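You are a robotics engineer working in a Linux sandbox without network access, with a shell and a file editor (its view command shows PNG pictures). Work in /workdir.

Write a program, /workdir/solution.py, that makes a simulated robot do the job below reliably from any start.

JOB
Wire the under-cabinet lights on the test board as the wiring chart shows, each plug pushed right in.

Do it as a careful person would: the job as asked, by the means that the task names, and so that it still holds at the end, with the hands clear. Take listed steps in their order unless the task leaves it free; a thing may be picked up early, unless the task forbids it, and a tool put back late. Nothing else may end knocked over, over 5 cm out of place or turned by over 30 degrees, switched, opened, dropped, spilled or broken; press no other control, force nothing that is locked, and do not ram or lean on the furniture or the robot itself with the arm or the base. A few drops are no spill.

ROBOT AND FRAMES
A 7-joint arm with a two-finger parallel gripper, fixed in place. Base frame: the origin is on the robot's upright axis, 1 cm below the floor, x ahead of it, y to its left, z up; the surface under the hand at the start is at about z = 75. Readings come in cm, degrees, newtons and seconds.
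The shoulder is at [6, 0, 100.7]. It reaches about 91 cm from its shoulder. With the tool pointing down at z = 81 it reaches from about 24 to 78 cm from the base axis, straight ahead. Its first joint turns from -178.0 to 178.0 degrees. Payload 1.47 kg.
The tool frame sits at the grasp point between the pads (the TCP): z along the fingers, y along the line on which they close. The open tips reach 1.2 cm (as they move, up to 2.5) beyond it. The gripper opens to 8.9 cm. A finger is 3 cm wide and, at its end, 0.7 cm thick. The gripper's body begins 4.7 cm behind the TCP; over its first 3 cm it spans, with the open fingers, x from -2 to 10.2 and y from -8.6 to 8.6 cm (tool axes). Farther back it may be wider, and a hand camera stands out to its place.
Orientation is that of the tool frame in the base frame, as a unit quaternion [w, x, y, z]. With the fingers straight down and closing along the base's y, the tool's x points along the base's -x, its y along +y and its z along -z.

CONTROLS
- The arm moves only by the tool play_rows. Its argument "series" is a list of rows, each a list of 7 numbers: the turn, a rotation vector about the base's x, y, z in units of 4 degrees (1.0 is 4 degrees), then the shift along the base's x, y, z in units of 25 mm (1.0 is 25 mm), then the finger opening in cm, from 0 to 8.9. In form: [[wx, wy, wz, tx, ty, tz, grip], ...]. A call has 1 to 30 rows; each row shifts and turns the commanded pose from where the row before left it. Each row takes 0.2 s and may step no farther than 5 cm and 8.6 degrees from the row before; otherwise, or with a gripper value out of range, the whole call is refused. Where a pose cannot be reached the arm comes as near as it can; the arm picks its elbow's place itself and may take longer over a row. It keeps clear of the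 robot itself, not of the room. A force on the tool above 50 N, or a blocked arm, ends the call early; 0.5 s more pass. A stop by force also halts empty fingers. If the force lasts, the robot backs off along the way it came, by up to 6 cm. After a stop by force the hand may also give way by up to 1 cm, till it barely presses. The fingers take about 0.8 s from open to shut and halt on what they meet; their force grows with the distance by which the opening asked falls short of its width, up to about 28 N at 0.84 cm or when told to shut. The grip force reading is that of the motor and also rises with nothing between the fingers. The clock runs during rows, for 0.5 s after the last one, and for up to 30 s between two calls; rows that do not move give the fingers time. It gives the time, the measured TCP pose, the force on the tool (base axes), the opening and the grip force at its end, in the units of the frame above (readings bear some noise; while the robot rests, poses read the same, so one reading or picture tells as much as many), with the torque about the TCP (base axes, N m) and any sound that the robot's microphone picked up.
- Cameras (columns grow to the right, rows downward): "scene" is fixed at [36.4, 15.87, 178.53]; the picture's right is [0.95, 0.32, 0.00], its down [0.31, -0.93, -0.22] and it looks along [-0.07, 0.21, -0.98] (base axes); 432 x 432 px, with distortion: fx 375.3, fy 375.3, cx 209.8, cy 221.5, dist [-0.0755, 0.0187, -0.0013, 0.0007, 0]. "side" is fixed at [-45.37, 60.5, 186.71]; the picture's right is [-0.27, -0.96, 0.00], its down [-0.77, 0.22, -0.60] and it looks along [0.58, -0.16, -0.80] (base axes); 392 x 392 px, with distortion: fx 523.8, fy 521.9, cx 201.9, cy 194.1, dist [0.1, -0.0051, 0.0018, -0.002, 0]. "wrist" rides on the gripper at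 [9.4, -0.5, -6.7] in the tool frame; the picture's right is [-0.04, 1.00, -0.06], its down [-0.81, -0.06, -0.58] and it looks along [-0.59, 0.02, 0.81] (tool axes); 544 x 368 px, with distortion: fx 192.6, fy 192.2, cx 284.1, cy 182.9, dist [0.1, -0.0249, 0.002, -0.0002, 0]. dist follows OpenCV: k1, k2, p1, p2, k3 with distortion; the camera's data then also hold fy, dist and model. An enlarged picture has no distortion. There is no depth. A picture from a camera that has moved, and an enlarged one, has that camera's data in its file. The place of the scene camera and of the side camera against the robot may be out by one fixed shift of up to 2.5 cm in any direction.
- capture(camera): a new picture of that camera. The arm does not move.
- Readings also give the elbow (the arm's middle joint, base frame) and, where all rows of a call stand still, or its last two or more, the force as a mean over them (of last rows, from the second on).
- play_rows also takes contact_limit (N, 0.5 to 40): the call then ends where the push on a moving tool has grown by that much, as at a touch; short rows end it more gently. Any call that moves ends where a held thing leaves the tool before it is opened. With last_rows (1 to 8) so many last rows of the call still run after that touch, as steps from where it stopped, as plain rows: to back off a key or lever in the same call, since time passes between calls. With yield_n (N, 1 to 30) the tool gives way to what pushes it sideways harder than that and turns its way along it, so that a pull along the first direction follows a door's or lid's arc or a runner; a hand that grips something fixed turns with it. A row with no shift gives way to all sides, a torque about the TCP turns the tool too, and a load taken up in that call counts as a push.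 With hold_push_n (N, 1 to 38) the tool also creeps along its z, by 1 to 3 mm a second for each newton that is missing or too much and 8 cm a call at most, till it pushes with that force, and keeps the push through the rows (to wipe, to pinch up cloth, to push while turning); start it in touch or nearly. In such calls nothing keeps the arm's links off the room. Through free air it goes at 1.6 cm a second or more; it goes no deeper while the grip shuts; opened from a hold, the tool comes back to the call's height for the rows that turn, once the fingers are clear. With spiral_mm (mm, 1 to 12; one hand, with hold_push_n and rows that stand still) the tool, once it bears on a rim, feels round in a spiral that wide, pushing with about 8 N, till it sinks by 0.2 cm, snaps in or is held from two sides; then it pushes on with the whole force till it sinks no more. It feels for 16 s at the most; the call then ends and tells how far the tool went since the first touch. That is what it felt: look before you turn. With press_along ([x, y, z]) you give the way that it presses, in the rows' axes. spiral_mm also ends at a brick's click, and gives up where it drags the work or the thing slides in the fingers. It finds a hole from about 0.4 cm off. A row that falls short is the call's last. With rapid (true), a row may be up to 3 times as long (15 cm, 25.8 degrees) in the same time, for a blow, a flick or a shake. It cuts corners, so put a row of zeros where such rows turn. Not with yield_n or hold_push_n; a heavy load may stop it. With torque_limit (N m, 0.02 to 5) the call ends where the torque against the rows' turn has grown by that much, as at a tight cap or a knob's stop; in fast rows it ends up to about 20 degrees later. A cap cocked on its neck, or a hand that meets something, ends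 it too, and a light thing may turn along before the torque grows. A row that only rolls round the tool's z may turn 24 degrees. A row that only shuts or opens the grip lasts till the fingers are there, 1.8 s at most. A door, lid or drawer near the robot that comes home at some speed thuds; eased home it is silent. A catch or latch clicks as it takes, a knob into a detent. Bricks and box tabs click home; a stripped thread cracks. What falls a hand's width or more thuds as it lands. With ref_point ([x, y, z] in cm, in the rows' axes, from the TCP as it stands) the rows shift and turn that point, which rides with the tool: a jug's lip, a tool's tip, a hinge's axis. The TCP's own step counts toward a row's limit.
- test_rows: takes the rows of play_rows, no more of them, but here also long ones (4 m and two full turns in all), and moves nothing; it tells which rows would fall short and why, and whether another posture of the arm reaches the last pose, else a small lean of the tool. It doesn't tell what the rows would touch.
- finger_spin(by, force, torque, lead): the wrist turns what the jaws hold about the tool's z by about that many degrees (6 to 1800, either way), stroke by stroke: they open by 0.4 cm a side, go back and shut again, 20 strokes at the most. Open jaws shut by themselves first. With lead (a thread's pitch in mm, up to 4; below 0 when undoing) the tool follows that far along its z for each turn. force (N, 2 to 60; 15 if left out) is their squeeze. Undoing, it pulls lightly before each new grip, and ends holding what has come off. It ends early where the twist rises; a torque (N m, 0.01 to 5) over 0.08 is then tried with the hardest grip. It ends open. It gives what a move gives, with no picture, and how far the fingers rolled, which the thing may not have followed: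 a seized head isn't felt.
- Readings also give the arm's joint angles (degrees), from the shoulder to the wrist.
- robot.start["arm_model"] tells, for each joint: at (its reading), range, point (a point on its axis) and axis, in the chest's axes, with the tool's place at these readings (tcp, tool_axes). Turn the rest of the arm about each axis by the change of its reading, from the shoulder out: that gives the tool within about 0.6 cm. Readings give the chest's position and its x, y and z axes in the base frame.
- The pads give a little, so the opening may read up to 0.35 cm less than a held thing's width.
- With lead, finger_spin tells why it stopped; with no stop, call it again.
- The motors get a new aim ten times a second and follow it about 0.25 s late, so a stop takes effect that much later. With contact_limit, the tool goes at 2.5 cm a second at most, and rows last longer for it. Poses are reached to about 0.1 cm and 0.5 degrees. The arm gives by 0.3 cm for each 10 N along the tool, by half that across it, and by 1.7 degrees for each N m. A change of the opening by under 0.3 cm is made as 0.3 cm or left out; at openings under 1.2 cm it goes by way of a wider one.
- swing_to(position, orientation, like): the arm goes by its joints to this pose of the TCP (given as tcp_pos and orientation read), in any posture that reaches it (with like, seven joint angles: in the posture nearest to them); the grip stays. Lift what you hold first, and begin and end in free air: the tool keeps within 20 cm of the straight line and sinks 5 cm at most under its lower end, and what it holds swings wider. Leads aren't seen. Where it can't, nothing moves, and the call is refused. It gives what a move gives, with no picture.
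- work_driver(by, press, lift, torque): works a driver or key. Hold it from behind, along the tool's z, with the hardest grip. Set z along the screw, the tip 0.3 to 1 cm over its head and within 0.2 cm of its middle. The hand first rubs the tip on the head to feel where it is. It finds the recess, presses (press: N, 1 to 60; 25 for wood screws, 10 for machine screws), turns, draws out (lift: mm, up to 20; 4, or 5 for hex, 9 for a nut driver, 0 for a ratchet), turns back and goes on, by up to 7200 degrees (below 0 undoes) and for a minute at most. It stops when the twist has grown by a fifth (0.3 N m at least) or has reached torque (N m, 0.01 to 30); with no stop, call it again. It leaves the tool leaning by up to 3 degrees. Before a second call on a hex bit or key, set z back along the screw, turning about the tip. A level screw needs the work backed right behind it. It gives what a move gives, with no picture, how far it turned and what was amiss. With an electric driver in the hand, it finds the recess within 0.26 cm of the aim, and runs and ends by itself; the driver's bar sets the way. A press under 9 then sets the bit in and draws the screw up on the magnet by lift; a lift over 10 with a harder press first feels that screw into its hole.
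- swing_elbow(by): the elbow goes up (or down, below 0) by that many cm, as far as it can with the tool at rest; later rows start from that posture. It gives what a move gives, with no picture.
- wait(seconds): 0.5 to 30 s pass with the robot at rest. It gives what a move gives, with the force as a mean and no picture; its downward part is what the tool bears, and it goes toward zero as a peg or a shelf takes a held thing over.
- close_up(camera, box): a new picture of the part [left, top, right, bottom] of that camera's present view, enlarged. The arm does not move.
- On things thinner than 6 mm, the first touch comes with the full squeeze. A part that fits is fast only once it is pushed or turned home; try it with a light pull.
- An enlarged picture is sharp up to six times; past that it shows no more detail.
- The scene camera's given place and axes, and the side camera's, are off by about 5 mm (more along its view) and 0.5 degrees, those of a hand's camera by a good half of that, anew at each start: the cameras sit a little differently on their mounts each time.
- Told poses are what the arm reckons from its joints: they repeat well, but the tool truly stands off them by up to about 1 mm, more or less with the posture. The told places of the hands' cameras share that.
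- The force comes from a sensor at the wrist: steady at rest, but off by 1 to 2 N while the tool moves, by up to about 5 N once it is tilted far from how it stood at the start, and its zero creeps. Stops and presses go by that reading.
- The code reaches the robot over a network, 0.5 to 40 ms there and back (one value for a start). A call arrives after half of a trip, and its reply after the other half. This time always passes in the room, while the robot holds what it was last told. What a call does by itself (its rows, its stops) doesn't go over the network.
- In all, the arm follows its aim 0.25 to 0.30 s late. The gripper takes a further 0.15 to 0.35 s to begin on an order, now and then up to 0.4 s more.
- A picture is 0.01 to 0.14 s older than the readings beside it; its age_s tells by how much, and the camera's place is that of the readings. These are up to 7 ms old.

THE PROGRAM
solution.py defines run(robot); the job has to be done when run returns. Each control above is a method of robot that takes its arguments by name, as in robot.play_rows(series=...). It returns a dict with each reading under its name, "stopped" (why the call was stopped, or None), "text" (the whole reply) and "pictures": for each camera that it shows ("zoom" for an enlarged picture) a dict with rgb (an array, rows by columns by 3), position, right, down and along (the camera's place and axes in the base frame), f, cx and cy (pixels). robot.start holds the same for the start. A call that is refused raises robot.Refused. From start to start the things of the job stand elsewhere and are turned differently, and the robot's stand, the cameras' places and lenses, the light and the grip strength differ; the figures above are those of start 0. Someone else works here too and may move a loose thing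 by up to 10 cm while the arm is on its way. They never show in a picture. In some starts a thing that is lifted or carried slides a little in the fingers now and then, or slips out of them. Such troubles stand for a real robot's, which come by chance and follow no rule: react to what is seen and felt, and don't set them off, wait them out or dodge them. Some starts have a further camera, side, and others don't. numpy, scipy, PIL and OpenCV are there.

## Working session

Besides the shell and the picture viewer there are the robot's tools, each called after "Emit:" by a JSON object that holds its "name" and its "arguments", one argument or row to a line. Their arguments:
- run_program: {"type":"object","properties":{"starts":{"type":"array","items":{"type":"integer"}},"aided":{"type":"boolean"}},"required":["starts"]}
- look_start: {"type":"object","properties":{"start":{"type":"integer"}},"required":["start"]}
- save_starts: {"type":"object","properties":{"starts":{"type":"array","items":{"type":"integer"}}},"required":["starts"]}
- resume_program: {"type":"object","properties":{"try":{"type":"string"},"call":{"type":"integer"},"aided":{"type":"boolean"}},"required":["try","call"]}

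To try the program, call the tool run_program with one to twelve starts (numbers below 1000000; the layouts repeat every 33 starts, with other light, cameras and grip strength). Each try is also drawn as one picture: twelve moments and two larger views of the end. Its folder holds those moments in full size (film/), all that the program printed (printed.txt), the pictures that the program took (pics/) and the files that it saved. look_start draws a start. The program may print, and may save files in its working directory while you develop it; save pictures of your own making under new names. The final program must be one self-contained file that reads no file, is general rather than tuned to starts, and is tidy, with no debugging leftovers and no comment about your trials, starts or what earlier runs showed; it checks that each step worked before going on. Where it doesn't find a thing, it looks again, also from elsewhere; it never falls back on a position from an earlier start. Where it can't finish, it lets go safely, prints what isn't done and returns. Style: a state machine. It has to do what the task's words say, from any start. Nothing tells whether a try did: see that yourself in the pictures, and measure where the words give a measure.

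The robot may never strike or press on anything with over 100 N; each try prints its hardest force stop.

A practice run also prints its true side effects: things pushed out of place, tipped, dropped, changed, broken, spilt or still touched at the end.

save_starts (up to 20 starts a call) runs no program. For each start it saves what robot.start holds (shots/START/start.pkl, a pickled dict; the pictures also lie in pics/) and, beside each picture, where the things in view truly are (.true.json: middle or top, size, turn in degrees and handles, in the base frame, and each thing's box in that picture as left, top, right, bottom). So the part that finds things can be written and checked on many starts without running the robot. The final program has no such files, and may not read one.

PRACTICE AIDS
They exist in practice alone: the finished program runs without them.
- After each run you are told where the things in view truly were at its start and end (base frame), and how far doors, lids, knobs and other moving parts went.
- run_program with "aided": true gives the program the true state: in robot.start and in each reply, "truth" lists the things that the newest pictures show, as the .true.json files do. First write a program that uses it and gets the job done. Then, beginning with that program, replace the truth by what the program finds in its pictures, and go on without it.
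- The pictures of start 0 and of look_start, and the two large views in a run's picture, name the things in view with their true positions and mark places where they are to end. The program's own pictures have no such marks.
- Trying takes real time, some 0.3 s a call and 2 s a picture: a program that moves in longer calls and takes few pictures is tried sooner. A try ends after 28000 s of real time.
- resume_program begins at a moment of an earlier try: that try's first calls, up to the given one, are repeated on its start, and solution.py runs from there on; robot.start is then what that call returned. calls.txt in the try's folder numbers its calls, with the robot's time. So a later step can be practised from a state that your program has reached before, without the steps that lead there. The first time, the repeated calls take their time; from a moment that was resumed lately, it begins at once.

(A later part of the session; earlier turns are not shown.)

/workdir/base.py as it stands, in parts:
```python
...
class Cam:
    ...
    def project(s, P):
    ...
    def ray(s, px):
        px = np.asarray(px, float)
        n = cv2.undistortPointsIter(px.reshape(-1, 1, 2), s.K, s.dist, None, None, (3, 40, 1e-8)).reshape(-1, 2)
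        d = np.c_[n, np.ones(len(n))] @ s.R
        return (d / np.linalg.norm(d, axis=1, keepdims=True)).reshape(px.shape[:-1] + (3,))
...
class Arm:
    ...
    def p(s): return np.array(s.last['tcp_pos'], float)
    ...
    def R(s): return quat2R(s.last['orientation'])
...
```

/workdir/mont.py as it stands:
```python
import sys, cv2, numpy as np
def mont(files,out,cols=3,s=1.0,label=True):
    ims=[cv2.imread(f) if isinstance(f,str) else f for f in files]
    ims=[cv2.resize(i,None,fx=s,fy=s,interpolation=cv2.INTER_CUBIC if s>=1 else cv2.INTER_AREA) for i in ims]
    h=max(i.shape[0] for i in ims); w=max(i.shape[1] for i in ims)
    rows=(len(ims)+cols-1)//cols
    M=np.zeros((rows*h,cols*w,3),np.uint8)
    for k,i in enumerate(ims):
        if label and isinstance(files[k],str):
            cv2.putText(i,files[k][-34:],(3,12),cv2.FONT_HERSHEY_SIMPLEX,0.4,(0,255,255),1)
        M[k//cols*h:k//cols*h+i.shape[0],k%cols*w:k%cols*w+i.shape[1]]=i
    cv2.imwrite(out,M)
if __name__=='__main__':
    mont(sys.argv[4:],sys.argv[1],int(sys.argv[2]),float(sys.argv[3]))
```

Emit:
{"name": "run_program", "arguments": {
  "starts": [0,10,38,13,21],
  "aided": true
}}

```text
start 0: the program ran to its end; ended at 24 s after 37 calls; force stops 0; side effects: none; picture: runs/005_start0/film.png
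truly, at the start (base frame, cm): black lead middle [0.3, 55.9, 75.2]; black lead plug middle [7.2, 66.1, 75.5], turned -57.0 degrees; black lead plug middle [10.6, 57.4, 75.5], turned -59.0 degrees; black lead middle [19.5, 37.6, 75.2]; black lead plug middle [20.2, 47.6, 75.5], turned -56.0 degrees; black lead plug middle [27.6, 46.0, 75.5], turned -6.0 degrees; white lead middle [34.4, 38.0, 75.3]; white lead plug middle [35.3, 49.5, 75.5], turned -23.0 degrees; white lead plug middle [41.9, 46.6, 75.6], turned -22.0 degrees; white lead middle [37.6, 37.7, 75.4]; white lead plug middle [45.2, 40.9, 75.7], turned -117.0 degrees; white lead plug middle [48.5, 39.3, 75.5], turned -65.0 degrees; white lead middle [36.5, 29.2, 75.5]; white lead plug middle [46.1, 32.7, 75.6], turned -100.0 degrees; white lead plug middle [47.5, 28.6, 75.5], turned -70.0 degrees; white lead middle [50.0, 20.2, 75.2]
truly, at the end (base frame, cm): black lead middle [0.3, 55.9, 75.2]; black lead plug middle [7.2, 66.1, 75.5], turned -57.0 degrees; black lead plug middle [10.6, 57.4, 75.5], turned -59.0 degrees; black lead middle [19.5, 37.6, 75.2]; black lead plug middle [20.2, 47.6, 75.5], turned -56.0 degrees; black lead plug middle [27.6, 46.0, 75.5], turned -6.0 degrees; white lead middle [34.4, 38.0, 75.3]; white lead plug middle [35.3, 49.5, 75.5], turned -23.0 degrees; white lead plug middle [41.9, 46.6, 75.6], turned -22.0 degrees; white lead middle [37.6, 37.7, 75.4]; white lead plug middle [45.2, 40.9, 75.7], turned -117.0 degrees; white lead plug middle [48.5, 39.3, 75.5], turned -65.0 degrees; white lead middle [36.5, 29.2, 75.5]; white lead plug middle [46.1, 32.7, 75.6], turned -100.0 degrees; white lead plug middle [47.5, 28.6, 75.5], turned -70.0 degrees; white lead middle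 [50.0, 20.2, 75.2]
[-0.07  0.06  0.07] [26.6, -16.7, 49.7, 117.2, 7.8, 60.9, 21.6] None
[-0.02  0.07 -0.1 ] [17.4, -15.5, 10.1, 122.3, 9.6, 60.6, -28.1] None
[-0.1  -0.09  0.06] [30.3, -27.0, 22.8, 147.6, 26.7, 18.9, -19.6] None
[ 0.19 -0.09  0.02] [56.3, 28.9, 20.0, 118.3, -114.9, 24.7, 126.2] None
[0.1  0.02 0.01] [36.4, 32.1, 23.4, 111.4, -142.7, -0.5, 123.1] None
[-0.15 -0.   -0.04] [60.4, 23.5, -0.4, 121.9, -74.2, 21.5, 106.0] None
[ 0.02  0.04 -0.06] [14.0, 45.1, 13.7, 88.5, -142.2, -34.3, 90.7] None
[-0.01 -0.05 -0.02] [2.4, 32.3, 25.3, 114.0, -124.1, 6.1, 110.3] None
[-0.03  0.11 -0.1 ] [-18.8, 49.7, 37.8, 95.9, -150.1, -11.6, 100.2] None

start 10: the program ran to its end; ended at 25 s after 37 calls; force stops 0; side effects: none; picture: runs/005_start10/film.png
truly, at the start (base frame, cm): black lead middle [26.3, 54.4, 74.7]; black lead plug middle [27.4, 65.0, 75.0], turned -9.0 degrees; black lead plug middle [30.8, 63.9, 75.0], turned -14.0 degrees; black lead middle [33.3, 45.8, 74.8]; black lead plug middle [41.3, 53.6, 75.0], turned -69.0 degrees; black lead plug middle [44.1, 48.3, 75.1], turned -63.0 degrees; white lead middle [36.1, 38.8, 75.1]; white lead plug middle [45.3, 44.1, 75.2], turned -94.0 degrees; white lead plug middle [47.0, 38.7, 75.0], turned -79.0 degrees; white lead middle [44.5, 21.2, 74.8]; white lead plug middle [45.7, 33.9, 75.0], turned -11.0 degrees; white lead plug middle [53.5, 26.6, 75.1], turned -33.0 degrees; white lead middle [51.0, 25.9, 74.7]; white lead plug middle [58.5, 29.6, 75.0], turned -93.0 degrees; white lead plug middle [63.0, 27.0, 75.0], turned -56.0 degrees; white lead middle [58.0, 9.5, 74.7]
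truly, at the end (base frame, cm): black lead middle [26.3, 54.4, 74.7]; black lead plug middle [27.4, 65.0, 75.0], turned -9.0 degrees; black lead plug middle [30.8, 63.9, 75.0], turned -14.0 degrees; black lead middle [33.3, 45.8, 74.8]; black lead plug middle [41.3, 53.6, 75.0], turned -69.0 degrees; black lead plug middle [44.1, 48.3, 75.1], turned -63.0 degrees; white lead middle [36.1, 38.8, 75.1]; white lead plug middle [45.3, 44.1, 75.2], turned -94.0 degrees; white lead plug middle [47.0, 38.7, 75.0], turned -79.0 degrees; white lead middle [44.5, 21.2, 74.8]; white lead plug middle [45.7, 33.9, 75.0], turned -11.0 degrees; white lead plug middle [53.5, 26.6, 75.1], turned -33.0 degrees; white lead middle [51.0, 25.9, 74.7]; white lead plug middle [58.5, 29.6, 75.0], turned -93.0 degrees; white lead plug middle [63.0, 27.0, 75.0], turned -56.0 degrees; white lead middle [58.0, 9.5, 74.7]
[ 0.08  0.01 -0.06] [42.2, -13.8, 27.0, 119.8, -0.8, 60.3, 30.3] None
[0.04 0.09 0.02] [30.5, -19.9, -12.2, 126.5, 1.0, 59.9, -21.2] None
[ 0.   -0.03  0.02] [34.9, -28.9, 6.2, 151.6, 4.7, 17.5, -1.8] None
[ 0.03 -0.12  0.04] [51.1, 26.8, 14.2, 120.4, -114.7, 23.9, 129.8] None
[-0.13  0.17 -0.  ] [28.4, 29.5, 21.5, 114.0, -151.0, 0.9, 135.4] None
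[ 0.07 -0.14 -0.12] [54.7, 21.8, -6.7, 125.1, -75.7, 19.5, 109.7] None
[0.06 0.03 0.09] [-6.9, 43.8, 25.9, 93.5, -154.6, -29.3, 99.6] None
[-0.04 -0.03 -0.03] [-11.6, 30.0, 27.3, 117.8, -129.8, 7.8, 116.3] None
[ 0.01 -0.01 -0.08] [-36.0, 49.2, 42.9, 100.2, -159.7, -9.6, 108.4] None

start 38: the program ran to its end; ended at 23 s after 37 calls; force stops 0; side effects: none; picture: runs/005_start38/film.png
truly, at the start (base frame, cm): black lead middle [17.5, 47.2, 73.9]; black lead plug middle [25.7, 57.7, 74.2], turned -44.0 degrees; black lead plug middle [26.9, 46.9, 74.2], turned -54.0 degrees; black lead middle [18.4, 38.7, 74.0]; black lead plug middle [22.8, 46.8, 74.2], turned -70.0 degrees; black lead plug middle [30.1, 42.7, 74.2], turned -84.0 degrees; white lead middle [33.5, 33.3, 73.8]; white lead plug middle [43.5, 43.4, 74.2], turned -57.0 degrees; white lead plug middle [44.0, 26.9, 74.2], turned -94.0 degrees; white lead middle [45.4, 17.9, 73.9]; white lead plug middle [48.9, 28.4, 74.2], turned -38.0 degrees; white lead plug middle [54.6, 24.0, 74.2], turned -38.0 degrees; white lead middle [41.1, 9.6, 73.9]; white lead plug middle [46.5, 19.5, 74.2], turned -34.0 degrees; white lead plug middle [52.9, 11.7, 74.2], turned -66.0 degrees; white lead middle [54.2, -5.3, 73.8]
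truly, at the end (base frame, cm): black lead middle [17.5, 47.2, 73.9]; black lead plug middle [25.7, 57.7, 74.2], turned -44.0 degrees; black lead plug middle [26.9, 46.9, 74.2], turned -54.0 degrees; black lead middle [18.4, 38.7, 74.0]; black lead plug middle [22.8, 46.8, 74.2], turned -70.0 degrees; black lead plug middle [30.1, 42.7, 74.2], turned -84.0 degrees; white lead middle [33.5, 33.3, 73.8]; white lead plug middle [43.5, 43.4, 74.2], turned -57.0 degrees; white lead plug middle [44.0, 26.9, 74.2], turned -94.0 degrees; white lead middle [45.4, 17.9, 73.9]; white lead plug middle [48.9, 28.4, 74.2], turned -38.0 degrees; white lead plug middle [54.6, 24.0, 74.2], turned -38.0 degrees; white lead middle [41.1, 9.6, 73.9]; white lead plug middle [46.5, 19.5, 74.2], turned -34.0 degrees; white lead plug middle [52.9, 11.7, 74.2], turned -66.0 degrees; white lead middle [54.2, -5.3, 73.8]
[0.1  0.05 0.05] [35.8, -34.3, 29.7, 133.0, 12.0, 65.0, 18.2] None
[-0.02  0.06  0.05] [25.1, -28.9, -15.7, 132.4, -0.3, 63.3, -30.4] None
[ 0.06 -0.09 -0.13] [33.4, -47.2, 0.5, 162.0, 11.5, 25.8, -15.6] None
[-0.02  0.02 -0.02] [41.0, 37.2, 44.4, 139.8, 56.8, -55.9, -33.0] None
[-0.03 -0.05  0.11] [5.8, 25.1, 48.8, 153.7, 16.3, -32.1, -32.7] None
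[0.05 0.12 0.03] [34.9, 27.6, 32.9, 131.6, 88.0, -40.7, -46.0] None
[-0.03  0.07  0.04] [-55.0, 40.9, 64.7, 139.0, -21.3, 8.5, -51.3] None
[-0.06 -0.08 -0.02] [-18.7, 25.8, 35.5, 145.5, 14.2, -27.7, -27.1] None
[ 0.05  0.1  -0.03] [-58.2, 46.2, 52.7, 133.7, -26.6, -9.9, -37.2] None

start 13: the program ran to its end; ended at 23 s after 37 calls; force stops 0; side effects: none; picture: runs/005_start13/film.png
truly, at the start (base frame, cm): black lead middle [-12.6, 54.1, 73.1]; black lead plug middle [-0.8, 60.5, 73.6], turned -98.0 degrees; black lead plug middle [-4.2, 49.9, 73.6], turned -79.0 degrees; black lead middle [8.1, 44.6, 73.4]; black lead plug middle [9.9, 55.5, 73.6], turned -28.0 degrees; black lead plug middle [16.3, 52.4, 73.6], turned -28.0 degrees; white lead middle [14.1, 37.2, 73.4]; white lead plug middle [19.0, 46.0, 73.6], turned -55.0 degrees; white lead plug middle [24.1, 43.7, 73.6], turned -37.0 degrees; white lead middle [27.7, 36.7, 73.4]; white lead plug middle [37.5, 43.7, 73.6], turned -80.0 degrees; white lead plug middle [37.6, 35.2, 73.6], turned -73.0 degrees; white lead middle [28.8, 23.8, 73.3]; white lead plug middle [30.2, 37.9, 73.6], turned -6.0 degrees; white lead plug middle [39.7, 25.4, 73.6], turned -55.0 degrees; white lead middle [37.3, 16.7, 73.3]
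truly, at the end (base frame, cm): black lead middle [-12.6, 54.1, 73.1]; black lead plug middle [-0.8, 60.5, 73.6], turned -98.0 degrees; black lead plug middle [-4.2, 49.9, 73.6], turned -79.0 degrees; black lead middle [8.1, 44.6, 73.4]; black lead plug middle [9.9, 55.5, 73.6], turned -28.0 degrees; black lead plug middle [16.3, 52.4, 73.6], turned -28.0 degrees; white lead middle [14.1, 37.2, 73.4]; white lead plug middle [19.0, 46.0, 73.6], turned -55.0 degrees; white lead plug middle [24.1, 43.7, 73.6], turned -37.0 degrees; white lead middle [27.7, 36.7, 73.4]; white lead plug middle [37.5, 43.7, 73.6], turned -80.0 degrees; white lead plug middle [37.6, 35.2, 73.6], turned -73.0 degrees; white lead middle [28.8, 23.8, 73.3]; white lead plug middle [30.2, 37.9, 73.6], turned -6.0 degrees; white lead plug middle [39.7, 25.4, 73.6], turned -55.0 degrees; white lead middle [37.3, 16.7, 73.3]
[-0.03  0.   -0.04] [75.2, -17.2, 23.4, 121.7, -4.1, 65.1, 50.2] None
[ 0.07 -0.07  0.01] [63.3, -51.0, -19.2, 144.5, -15.4, 71.0, 3.2] None
[-0.13  0.03 -0.02] [65.9, -53.5, 5.4, 162.8, -16.7, 34.2, 31.8] None
[0.09 0.01 0.05] [60.9, 23.2, 34.8, 129.7, -102.8, 40.9, 131.2] None
[-0.02  0.   -0.03] [43.8, 16.6, 30.9, 134.2, -133.7, 13.0, 132.2] None
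[-0.04 -0.04  0.08] [48.0, 11.5, 28.7, 138.8, -77.3, 34.9, 123.8] None
[-0.02  0.09 -0.06] [-23.1, 30.9, 59.9, 128.5, -176.6, -11.5, 124.5] None
[ 0.03 -0.09 -0.01] [-32.6, 15.8, 64.0, 144.9, -137.2, 17.2, 130.3] None
[0.03 0.06 0.03] [-54.4, 39.3, 66.2, 134.6, -170.5, 3.8, 116.5] None

start 21: the program ran to its end; ended at 23 s after 37 calls; force stops 0; side effects: none; picture: runs/005_start21/film.png
truly, at the start (base frame, cm): black lead middle [32.6, 26.0, 73.5]; black lead plug middle [44.7, 25.4, 73.8], turned -111.0 degrees; black lead plug middle [40.1, 25.3, 73.8], turned -66.0 degrees; black lead middle [31.2, 15.1, 73.5]; black lead plug middle [42.4, 17.6, 73.8], turned -93.0 degrees; black lead plug middle [41.1, 11.4, 73.8], turned -96.0 degrees; white lead middle [45.1, -4.4, 73.5]; white lead plug middle [56.2, 0.5, 73.8], turned -77.0 degrees; white lead plug middle [53.8, -2.9, 73.8], turned -45.0 degrees; white lead middle [44.1, -22.0, 73.6]; white lead plug middle [52.1, -13.8, 73.8], turned -60.0 degrees; white lead plug middle [54.6, -20.8, 73.8], turned -56.0 degrees; white lead middle [40.6, -29.0, 73.6]; white lead plug middle [48.8, -21.5, 73.8], turned -59.0 degrees; white lead plug middle [52.5, -30.8, 73.8], turned -60.0 degrees; white lead middle [45.9, -32.0, 73.5]
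truly, at the end (base frame, cm): black lead middle [32.6, 26.0, 73.5]; black lead plug middle [44.7, 25.4, 73.8], turned -111.0 degrees; black lead plug middle [40.1, 25.3, 73.8], turned -66.0 degrees; black lead middle [31.2, 15.1, 73.5]; black lead plug middle [42.4, 17.6, 73.8], turned -93.0 degrees; black lead plug middle [41.1, 11.4, 73.8], turned -96.0 degrees; white lead middle [45.1, -4.4, 73.5]; white lead plug middle [56.2, 0.5, 73.8], turned -77.0 degrees; white lead plug middle [53.8, -2.9, 73.8], turned -45.0 degrees; white lead middle [44.1, -22.0, 73.6]; white lead plug middle [52.1, -13.8, 73.8], turned -60.0 degrees; white lead plug middle [54.6, -20.8, 73.8], turned -56.0 degrees; white lead middle [40.6, -29.0, 73.6]; white lead plug middle [48.8, -21.5, 73.8], turned -59.0 degrees; white lead plug middle [52.5, -30.8, 73.8], turned -60.0 degrees; white lead middle [45.9, -32.0, 73.5]
[-0.05 -0.01 -0.09] [35.6, -49.1, 0.8, 145.1, -7.4, 72.3, 34.8] None
[-0.01  0.04 -0.  ] [26.0, -58.4, -47.1, 132.0, -36.2, 81.0, -10.9] None
[-0.02  0.06  0.06] [19.0, -78.6, -34.1, 165.8, -39.8, 50.9, 10.0] None
[ 0.1  -0.01 -0.  ] [114.4, -26.0, -91.2, 157.5, -128.9, 42.3, 130.8] None
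[-0.11 -0.04 -0.03] [94.0, -30.2, -101.0, 150.0, -152.6, 10.2, 110.8] None
[ 0.15 -0.04  0.1 ] [80.5, -7.3, -82.6, 153.2, -105.2, 21.0, 123.1] None
[-0.06  0.05 -0.05] [101.0, -38.2, -140.7, 112.5, -157.8, -32.5, 80.5] None
[-0.01 -0.04 -0.04] [74.2, -35.4, -119.4, 133.9, -138.6, 7.4, 95.0] None
[0.05 0.05 0.06] [82.3, -48.6, -137.0, 106.8, -146.7, -22.3, 76.7] None
```

```bash
cd /workdir && python3 - <<'E'
from base import *
from mont import mont
ims=[];ims2=[]
for s in [0,10,38,13,21]:
    d=pickle.load(open(f'runs/005_start{s}/out.pkl','rb'))['pics']
    ims+=[d[i]['rgb'][...,::-1].copy() for i in (5,3,6,7)]
    so=[p for p in d if p['tag']=='sock']
    ims2+=[so[i]['rgb'][...,::-1].copy() for i in (0,4,9,15)]
mont(ims,'v/a.png',4,0.85);mont(ims2,'v/b.png',4,0.7)
E
```

```text
(no output)
```

View /workdir/v/a.png

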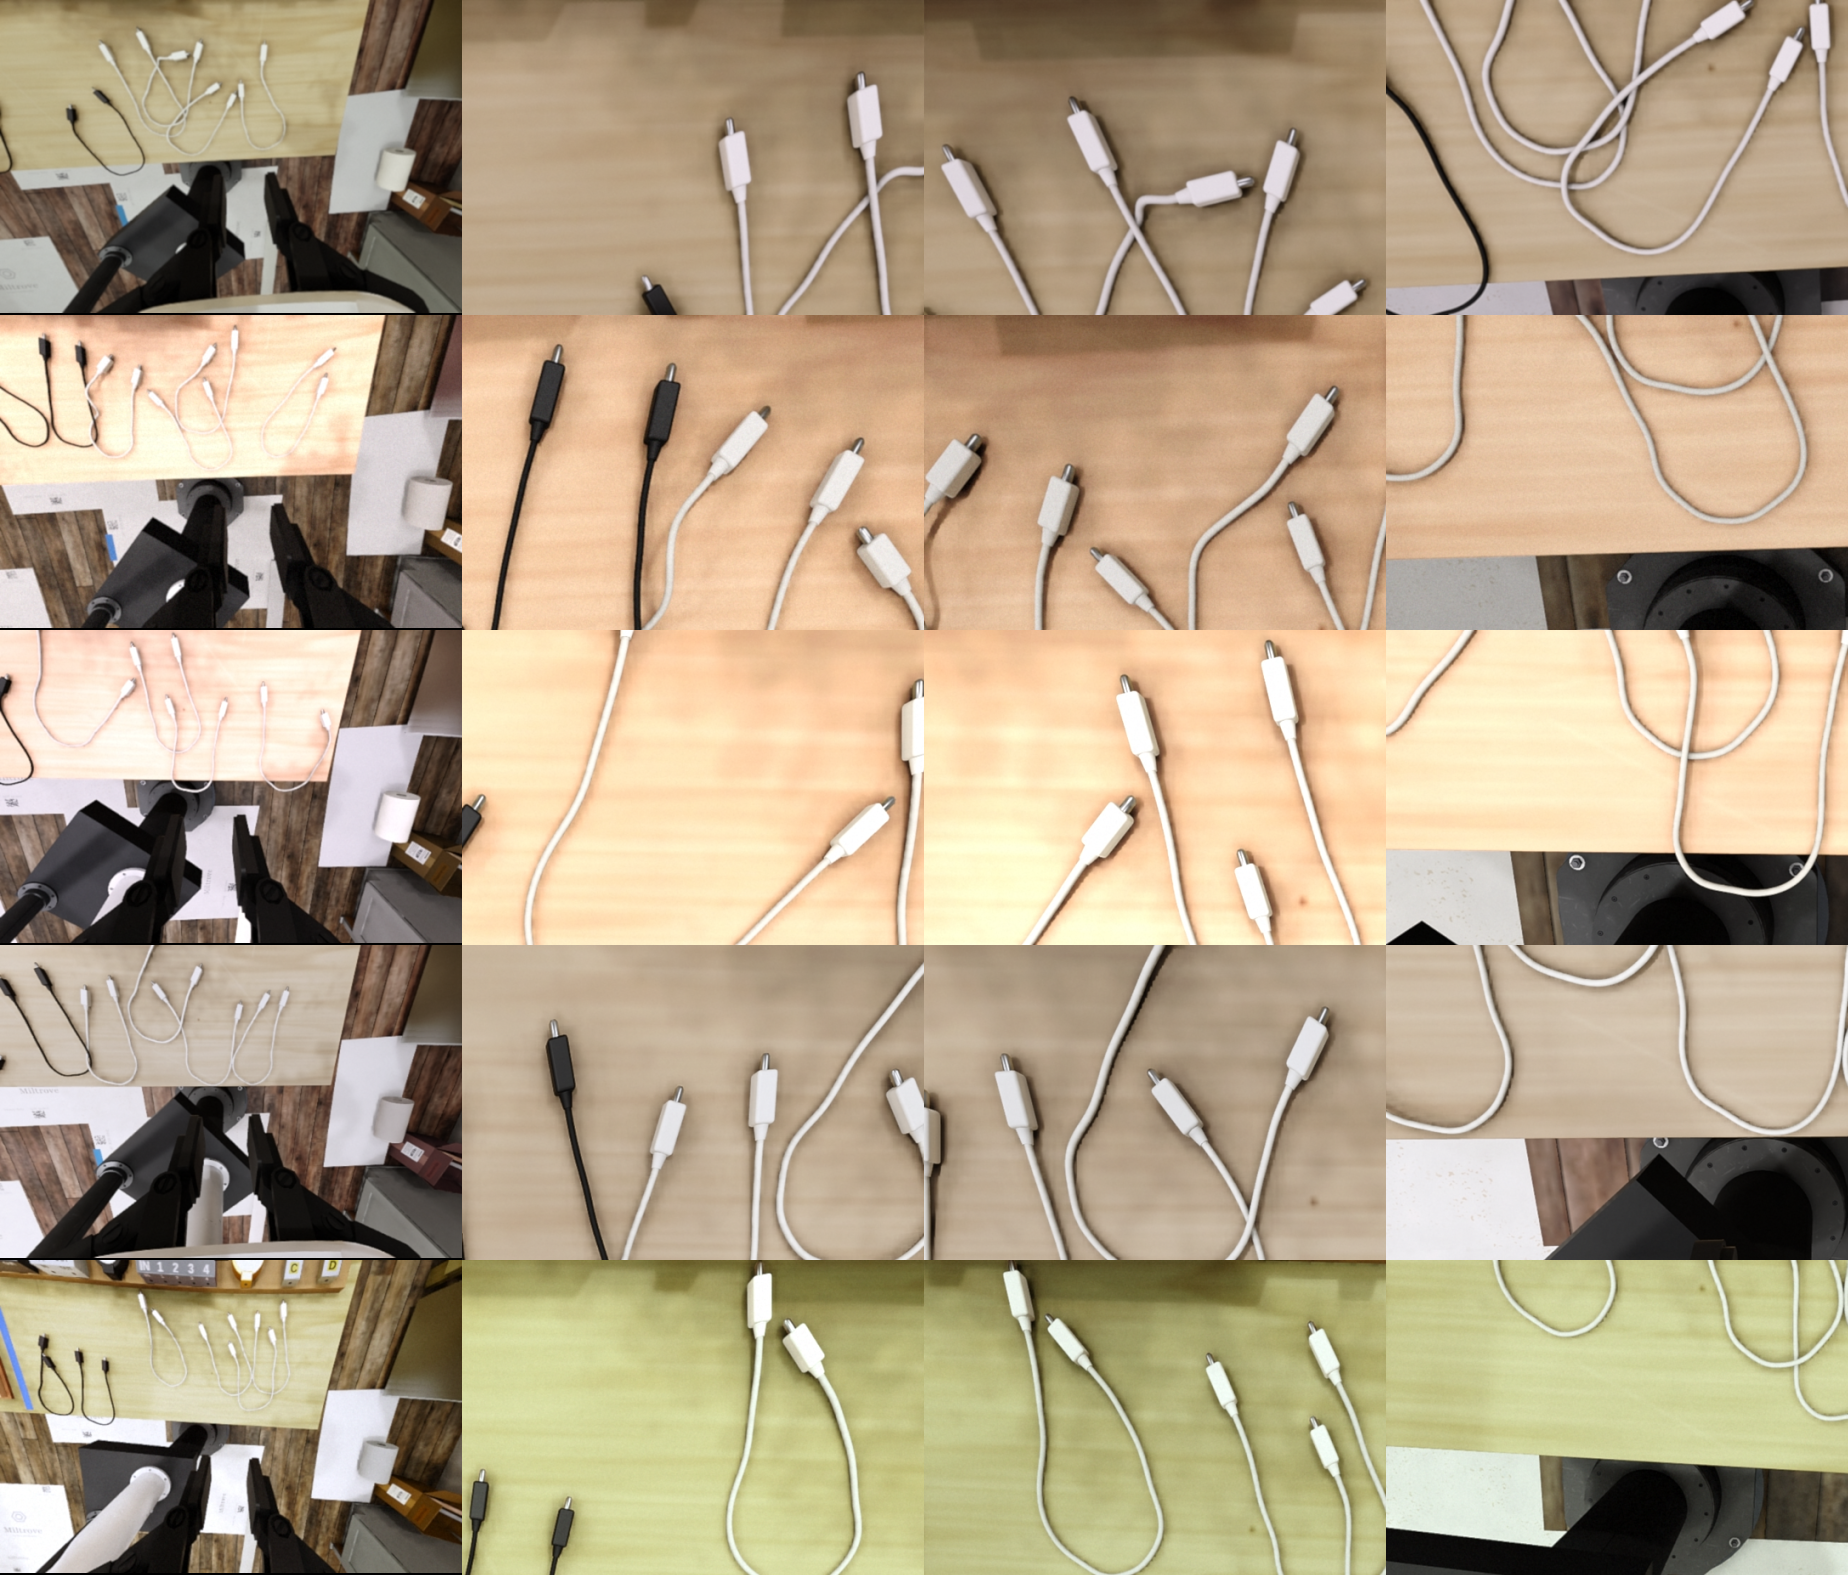

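View /workdir/v/b.png

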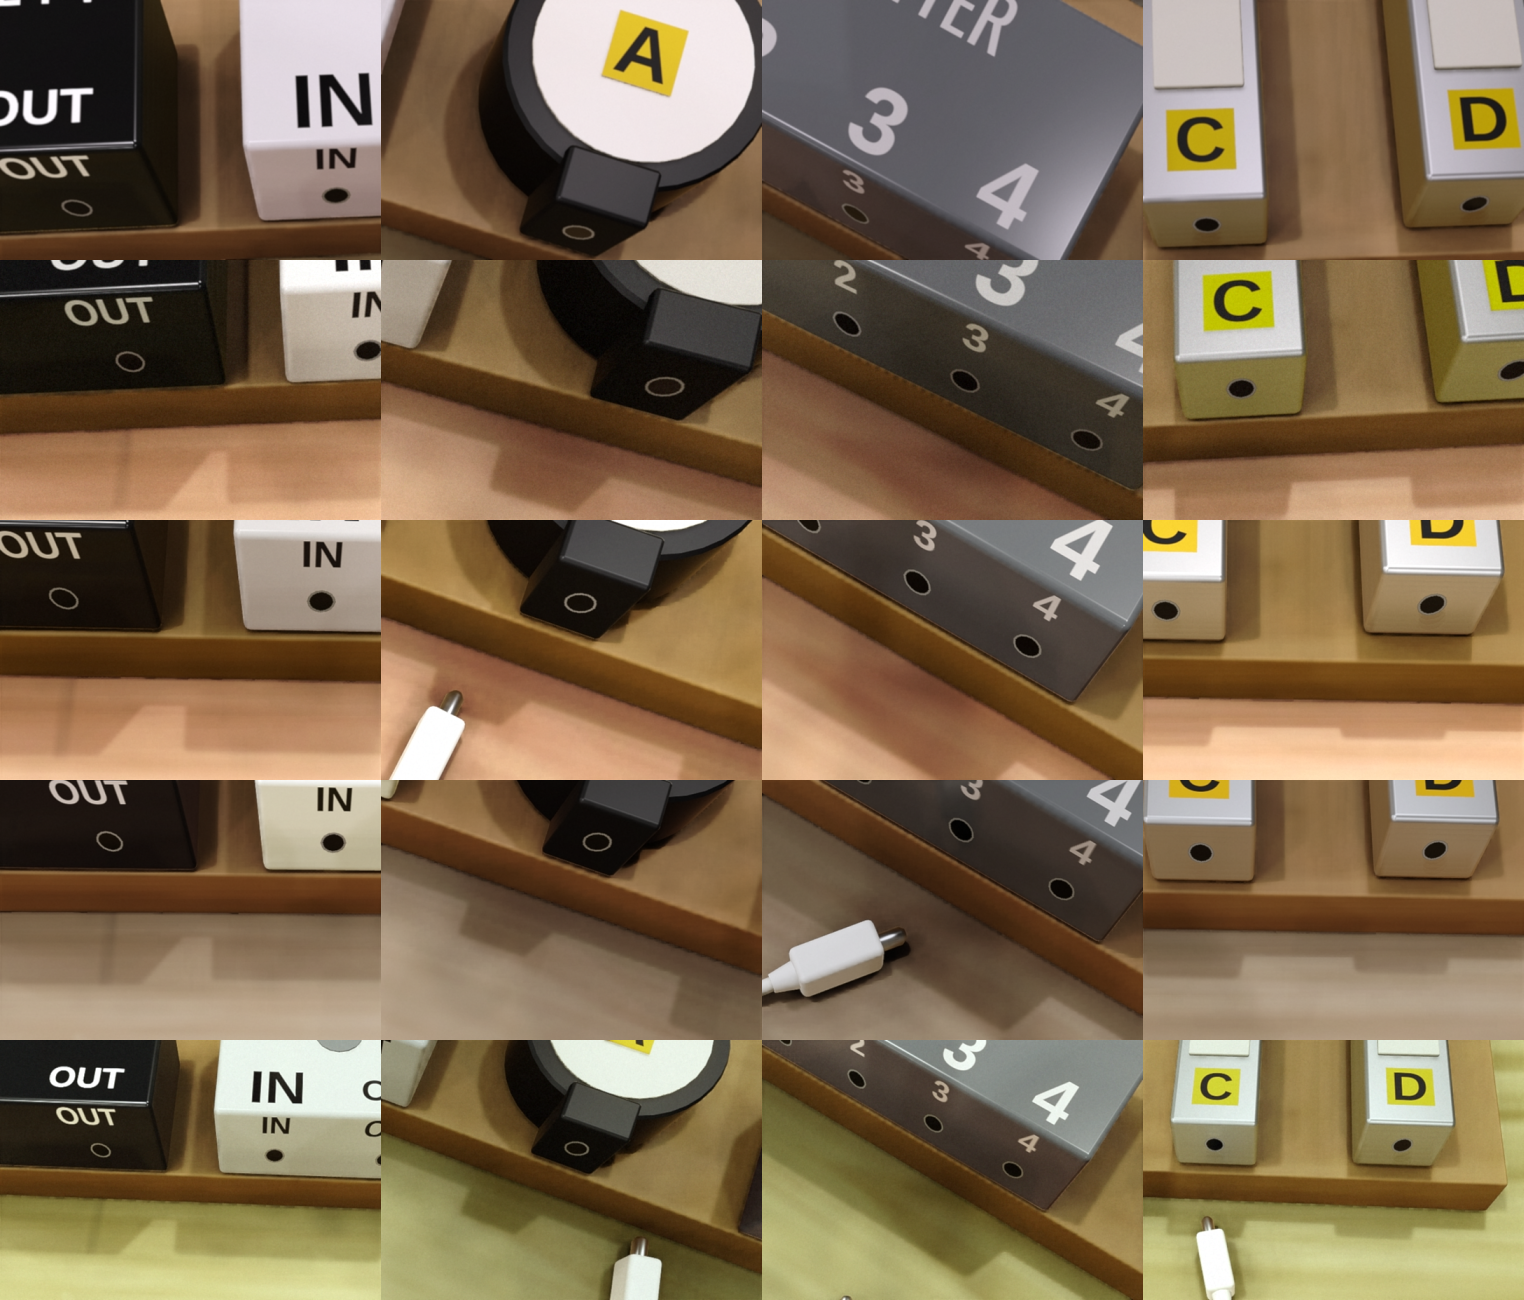

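```bash
cd /workdir && cat > sock.py <<'E'
from base import *
from scipy.optimize import least_squares
from scipy import ndimage as ndi
def sample(img,px):
    px=np.asarray(px,np.float32)
    return cv2.remap(img,px[...,0],px[...,1],cv2.INTER_LINEAR,borderMode=cv2.BORDER_REPLICATE)
def find_holes(cam,o,u):
    up=np.array([0,0,1.]);n=np.cross(up,u)
    h,w=cam.rgb.shape[:2]
    d=cam.ray([[w/2,h/2]])[0];mid=cam.pos+d*((o-cam.pos)@n)/(d@n)
    mid=o+u*((mid-o)@u)
    res=0.025
    U,Z=np.meshgrid(np.arange(-12,12,res),np.arange(-5,5,res))
    px=cam.project(mid+U[...,None]*u+Z[...,None]*up)
    g=np.log(cv2.GaussianBlur(cam.rgb.astype(np.float32).mean(2),(0,0),0.7)+15)
    im=sample(g,px)
    ok=(px[...,0]>16)&(px[...,0]<w-16)&(px[...,1]>14)&(px[...,1]<h-14)
    ang=np.arange(12)*np.pi/6
    sh=lambda I,x,y: cv2.warpAffine(I,np.array([[1,0,-x],[0,1,-y]]),I.shape[::-1],borderMode=cv2.BORDER_REPLICATE)
    bright=cv2.dilate(im,cv2.getStructuringElement(cv2.MORPH_ELLIPSE,(9,9)))
    core=cv2.dilate(im,cv2.getStructuringElement(cv2.MORPH_ELLIPSE,(11,11)))
    sc=np.min([sh(bright,13*np.cos(a),13*np.sin(a)) for a in ang],0)-core
    lab,k=ndi.label((sc>0.15)&ok)
    out=[]
    ang=np.arange(48)*np.pi/24;D=np.c_[np.cos(ang),np.sin(ang)];rr=np.arange(4,19,.25)
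    for c in ndi.center_of_mass(sc,lab,range(1,k+1)):
        c=np.array(c[::-1])
        for it in range(2):
            pr=np.exp(sample(im,c+D[:,None]*rr[None,:,None]))
            gr=ndi.gaussian_filter1d(np.log(pr),2,axis=1,order=1)
            r=rr[gr.argmax(1)]
            A=np.c_[np.ones(48),D,np.cos(2*ang),np.sin(2*ang)];co=np.linalg.lstsq(A,r,rcond=None)[0];c=c+co[1:3]
        e=np.std(r-A@co);el=np.hypot(*co[3:])
        if e<0.7 and el<1.0 and 0.2<co[0]*res<0.4:
            P=mid+(c[0]*res-12)*u+(c[1]*res-5)*up
            out.append((cam.project(P),co[0]*res,P,e,el))
    return out
SU=np.array([-19.3,-12.3,-8.2,0,8,11.2,14.3,17.4,20.5,28.4,37.5,44.7])
if __name__=='__main__':
  np.set_printoptions(precision=3,suppress=True,linewidth=200)
  for s in [0,10,38,13,21]:
    d=pickle.load(open(f'runs/005_start{s}/out.pkl','rb'));o=d['o']+[0,0,2.2];u=d['u']
    obs=[];t=time.time()
    for p in d['pics']:
        if p['tag']!='sock':continue
        c=Cam(p)
        for px,r,P,e,el in find_holes(c,o,u): obs.append((c,c.ray(px),r,P,e,el))
    uu=np.array([(c.pos+(P-c.pos)*0.28/r-o)@u for c,_,r,P,*_ in obs])
    sh=min(np.arange(-5,5,.1),key=lambda x:np.minimum(abs(uu[:,None]-x-SU).min(1),1).sum())
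    idx=abs(uu[:,None]-sh-SU).argmin(1)
    def res(x):
        X=x[6:].reshape(-1,3);dR=Rot.from_rotvec(x[3:6]).as_matrix();r=[]
        for (c,ray,*_),i in zip(obs,idx):
            pos=c.pos+x[:3]@c.R;dd=(dR@(c.R@ray))@c.R
            r+=list(np.cross(X[i]-pos,dd)/0.02)
        return np.r_[r,x[:3]/0.3,x[3:6]/0.006]
    x=least_squares(res,np.r_[np.zeros(6),(o+(SU+sh)[:,None]*u).ravel()],loss='soft_l1')
    cov=np.linalg.pinv(x.jac.T@x.jac)
    X=x.x[6:].reshape(-1,3);e=X[-1]-X[0];e[2]=0;e/=np.linalg.norm(e)
    tz=np.median([t['foot_top_z'][0] for t in d['pics'][5]['truth'] if 'plug' in t['name']])
    print(s,len(obs),np.bincount(idx),'rms',np.std(x.fun[:-6])*.02,x.x[:3],np.degrees(x.x[3:6]),'sd',np.sqrt(np.diag(cov))[:3],'table',tz,'maxe',np.max([a[4:] for a in obs],0),'%.1f'%(time.time()-t))
    print(' u',(X-X[3])@e);print(' v',(X-X[3])@[-e[1],e[0],0]);print(' z',X[:,2]-tz,' r',np.median([a[2]*np.linalg.norm(X[i]-a[0].pos)/np.linalg.norm(a[3]-a[0].pos) for a,i in zip(obs,idx)]), X[3]-o)
    pickle.dump((X,x.x[:6]),open(f'sock{s}.pkl','wb'))
E
python3 sock.py
```

```text
0 3 [1 2] rms 1.6952286370977386e-08 [-0.  0. -0.] [ 0.  0. -0.] sd [0.3 0.3 0.3] table 75.0 maxe [0.237 0.876] 1.8
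 u [-20.143 -13.505  -8.197   0.      7.997  11.195  14.294  17.393  20.492  28.389  37.485  44.682]
 v [ -1.27  -11.6     0.233   0.     -0.227  -0.318  -0.406  -0.494  -0.582  -0.807  -1.065  -1.27 ]
 z [ 0.406 16.111  1.3    1.3    1.3    1.3    1.3    1.3    1.3    1.3    1.3    1.3  ]  r 2.164675995838037e-05 [ 0.315 -0.247  0.   ]
10 27 [2 4 2 2 2 3 3 2 2 3 2] rms 0.004362566411814878 [-0.387 -0.093  0.273] [-0.239 -0.079  0.259] sd [0.091 0.094 0.144] table 74.5 maxe [0.226 0.77 ] 2.6
 u [-8.058 -5.221 -3.314  0.     3.532  4.898  6.262  7.566  8.957 12.37  16.231 60.551]
 v [-16.775 -11.031  -7.199   0.      6.891   9.684  12.492  15.323  18.141  25.118  33.207 -16.775]
 z [  3.092   3.143   3.18    2.976   3.155   3.159   3.147   3.035   3.057   3.119   3.147 -51.733]  r 0.3042920713948608 [ 0.251 -0.943  1.176]
38 21 [1 4 2 2 1 1 1 1 2 3 2 1] rms 0.003414062654334927 [ 0.132 -0.186  0.11 ] [0.121 0.107 0.36 ] sd [0.108 0.105 0.152] table 73.6 maxe [0.141 0.371] 2.3
 u [-20.489 -12.059  -7.976   0.      8.149   8.769  14.174  16.465  19.87   27.983  37.033  46.531]
 v [ 4.315  0.332  0.193  0.    -0.265 -5.127 -0.947  0.661 -0.827 -1.025 -1.017  4.315]
 z [-1.021  3.07   3.072  3.047  2.907  9.951  3.543  1.053  3.088  3.089  3.041 -2.823]  r 0.29386035776067343 [0.794 0.97  0.347]
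13 19 [1 3 2 2 1 0 0 2 2 3 2 1] rms 0.0010975576038251935 [-0.134 -0.06  -0.136] [-0.061  0.007 -0.26 ] sd [0.107 0.086 0.153] table 73.0 maxe [0.138 0.384] 2.3
 u [-18.466 -12.11   -7.973   0.      7.374  14.746   8.19   16.966  19.987  27.967  37.019  43.569]
 v [ -0.832  -0.203  -0.188   0.     -3.751 -12.879  -3.537  -0.241  -0.235  -0.176   0.14   -0.832]
 z [3.793 3.188 3.18  2.99  7.972 1.627 3.355 3.191 3.183 3.181 3.09  4.397]  r 0.2915255261752167 [ 1.556  1.862 -0.31 ]
21 34 [2 4 2 2 2 3 4 4 3 3 3 2] rms 0.015109880902860688 [-0.369 -0.434  0.036] [-0.341  0.303 -0.106] sd [0.056 0.068 0.149] table 73.2 maxe [0.258 0.673] 2.7
 u [-19.292 -12.379  -8.028   0.      7.88   10.886  13.9    16.907  19.931  27.928  36.873  43.791]
 v [0.459 0.477 0.529 0.    0.048 0.022 0.018 0.02  0.013 0.071 0.198 0.459]
 z [2.426 2.496 2.431 3.213 3.045 3.077 3.069 3.068 3.06  3.103 3.241 3.245]  r 0.28329375703635995 [0.971 0.822 0.113]/workdir/sock.py:61: RuntimeWarning: invalid value encountered in sqrt
  print(s,len(obs),np.bincount(idx),'rms',np.std(x.fun[:-6])*.02,x.x[:3],np.degrees(x.x[3:6]),'sd',np.sqrt(np.diag(cov))[:3],'table',tz,'maxe',np.max([a[4:] for a in obs],0),'%.1f'%(time.time()-t))
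```

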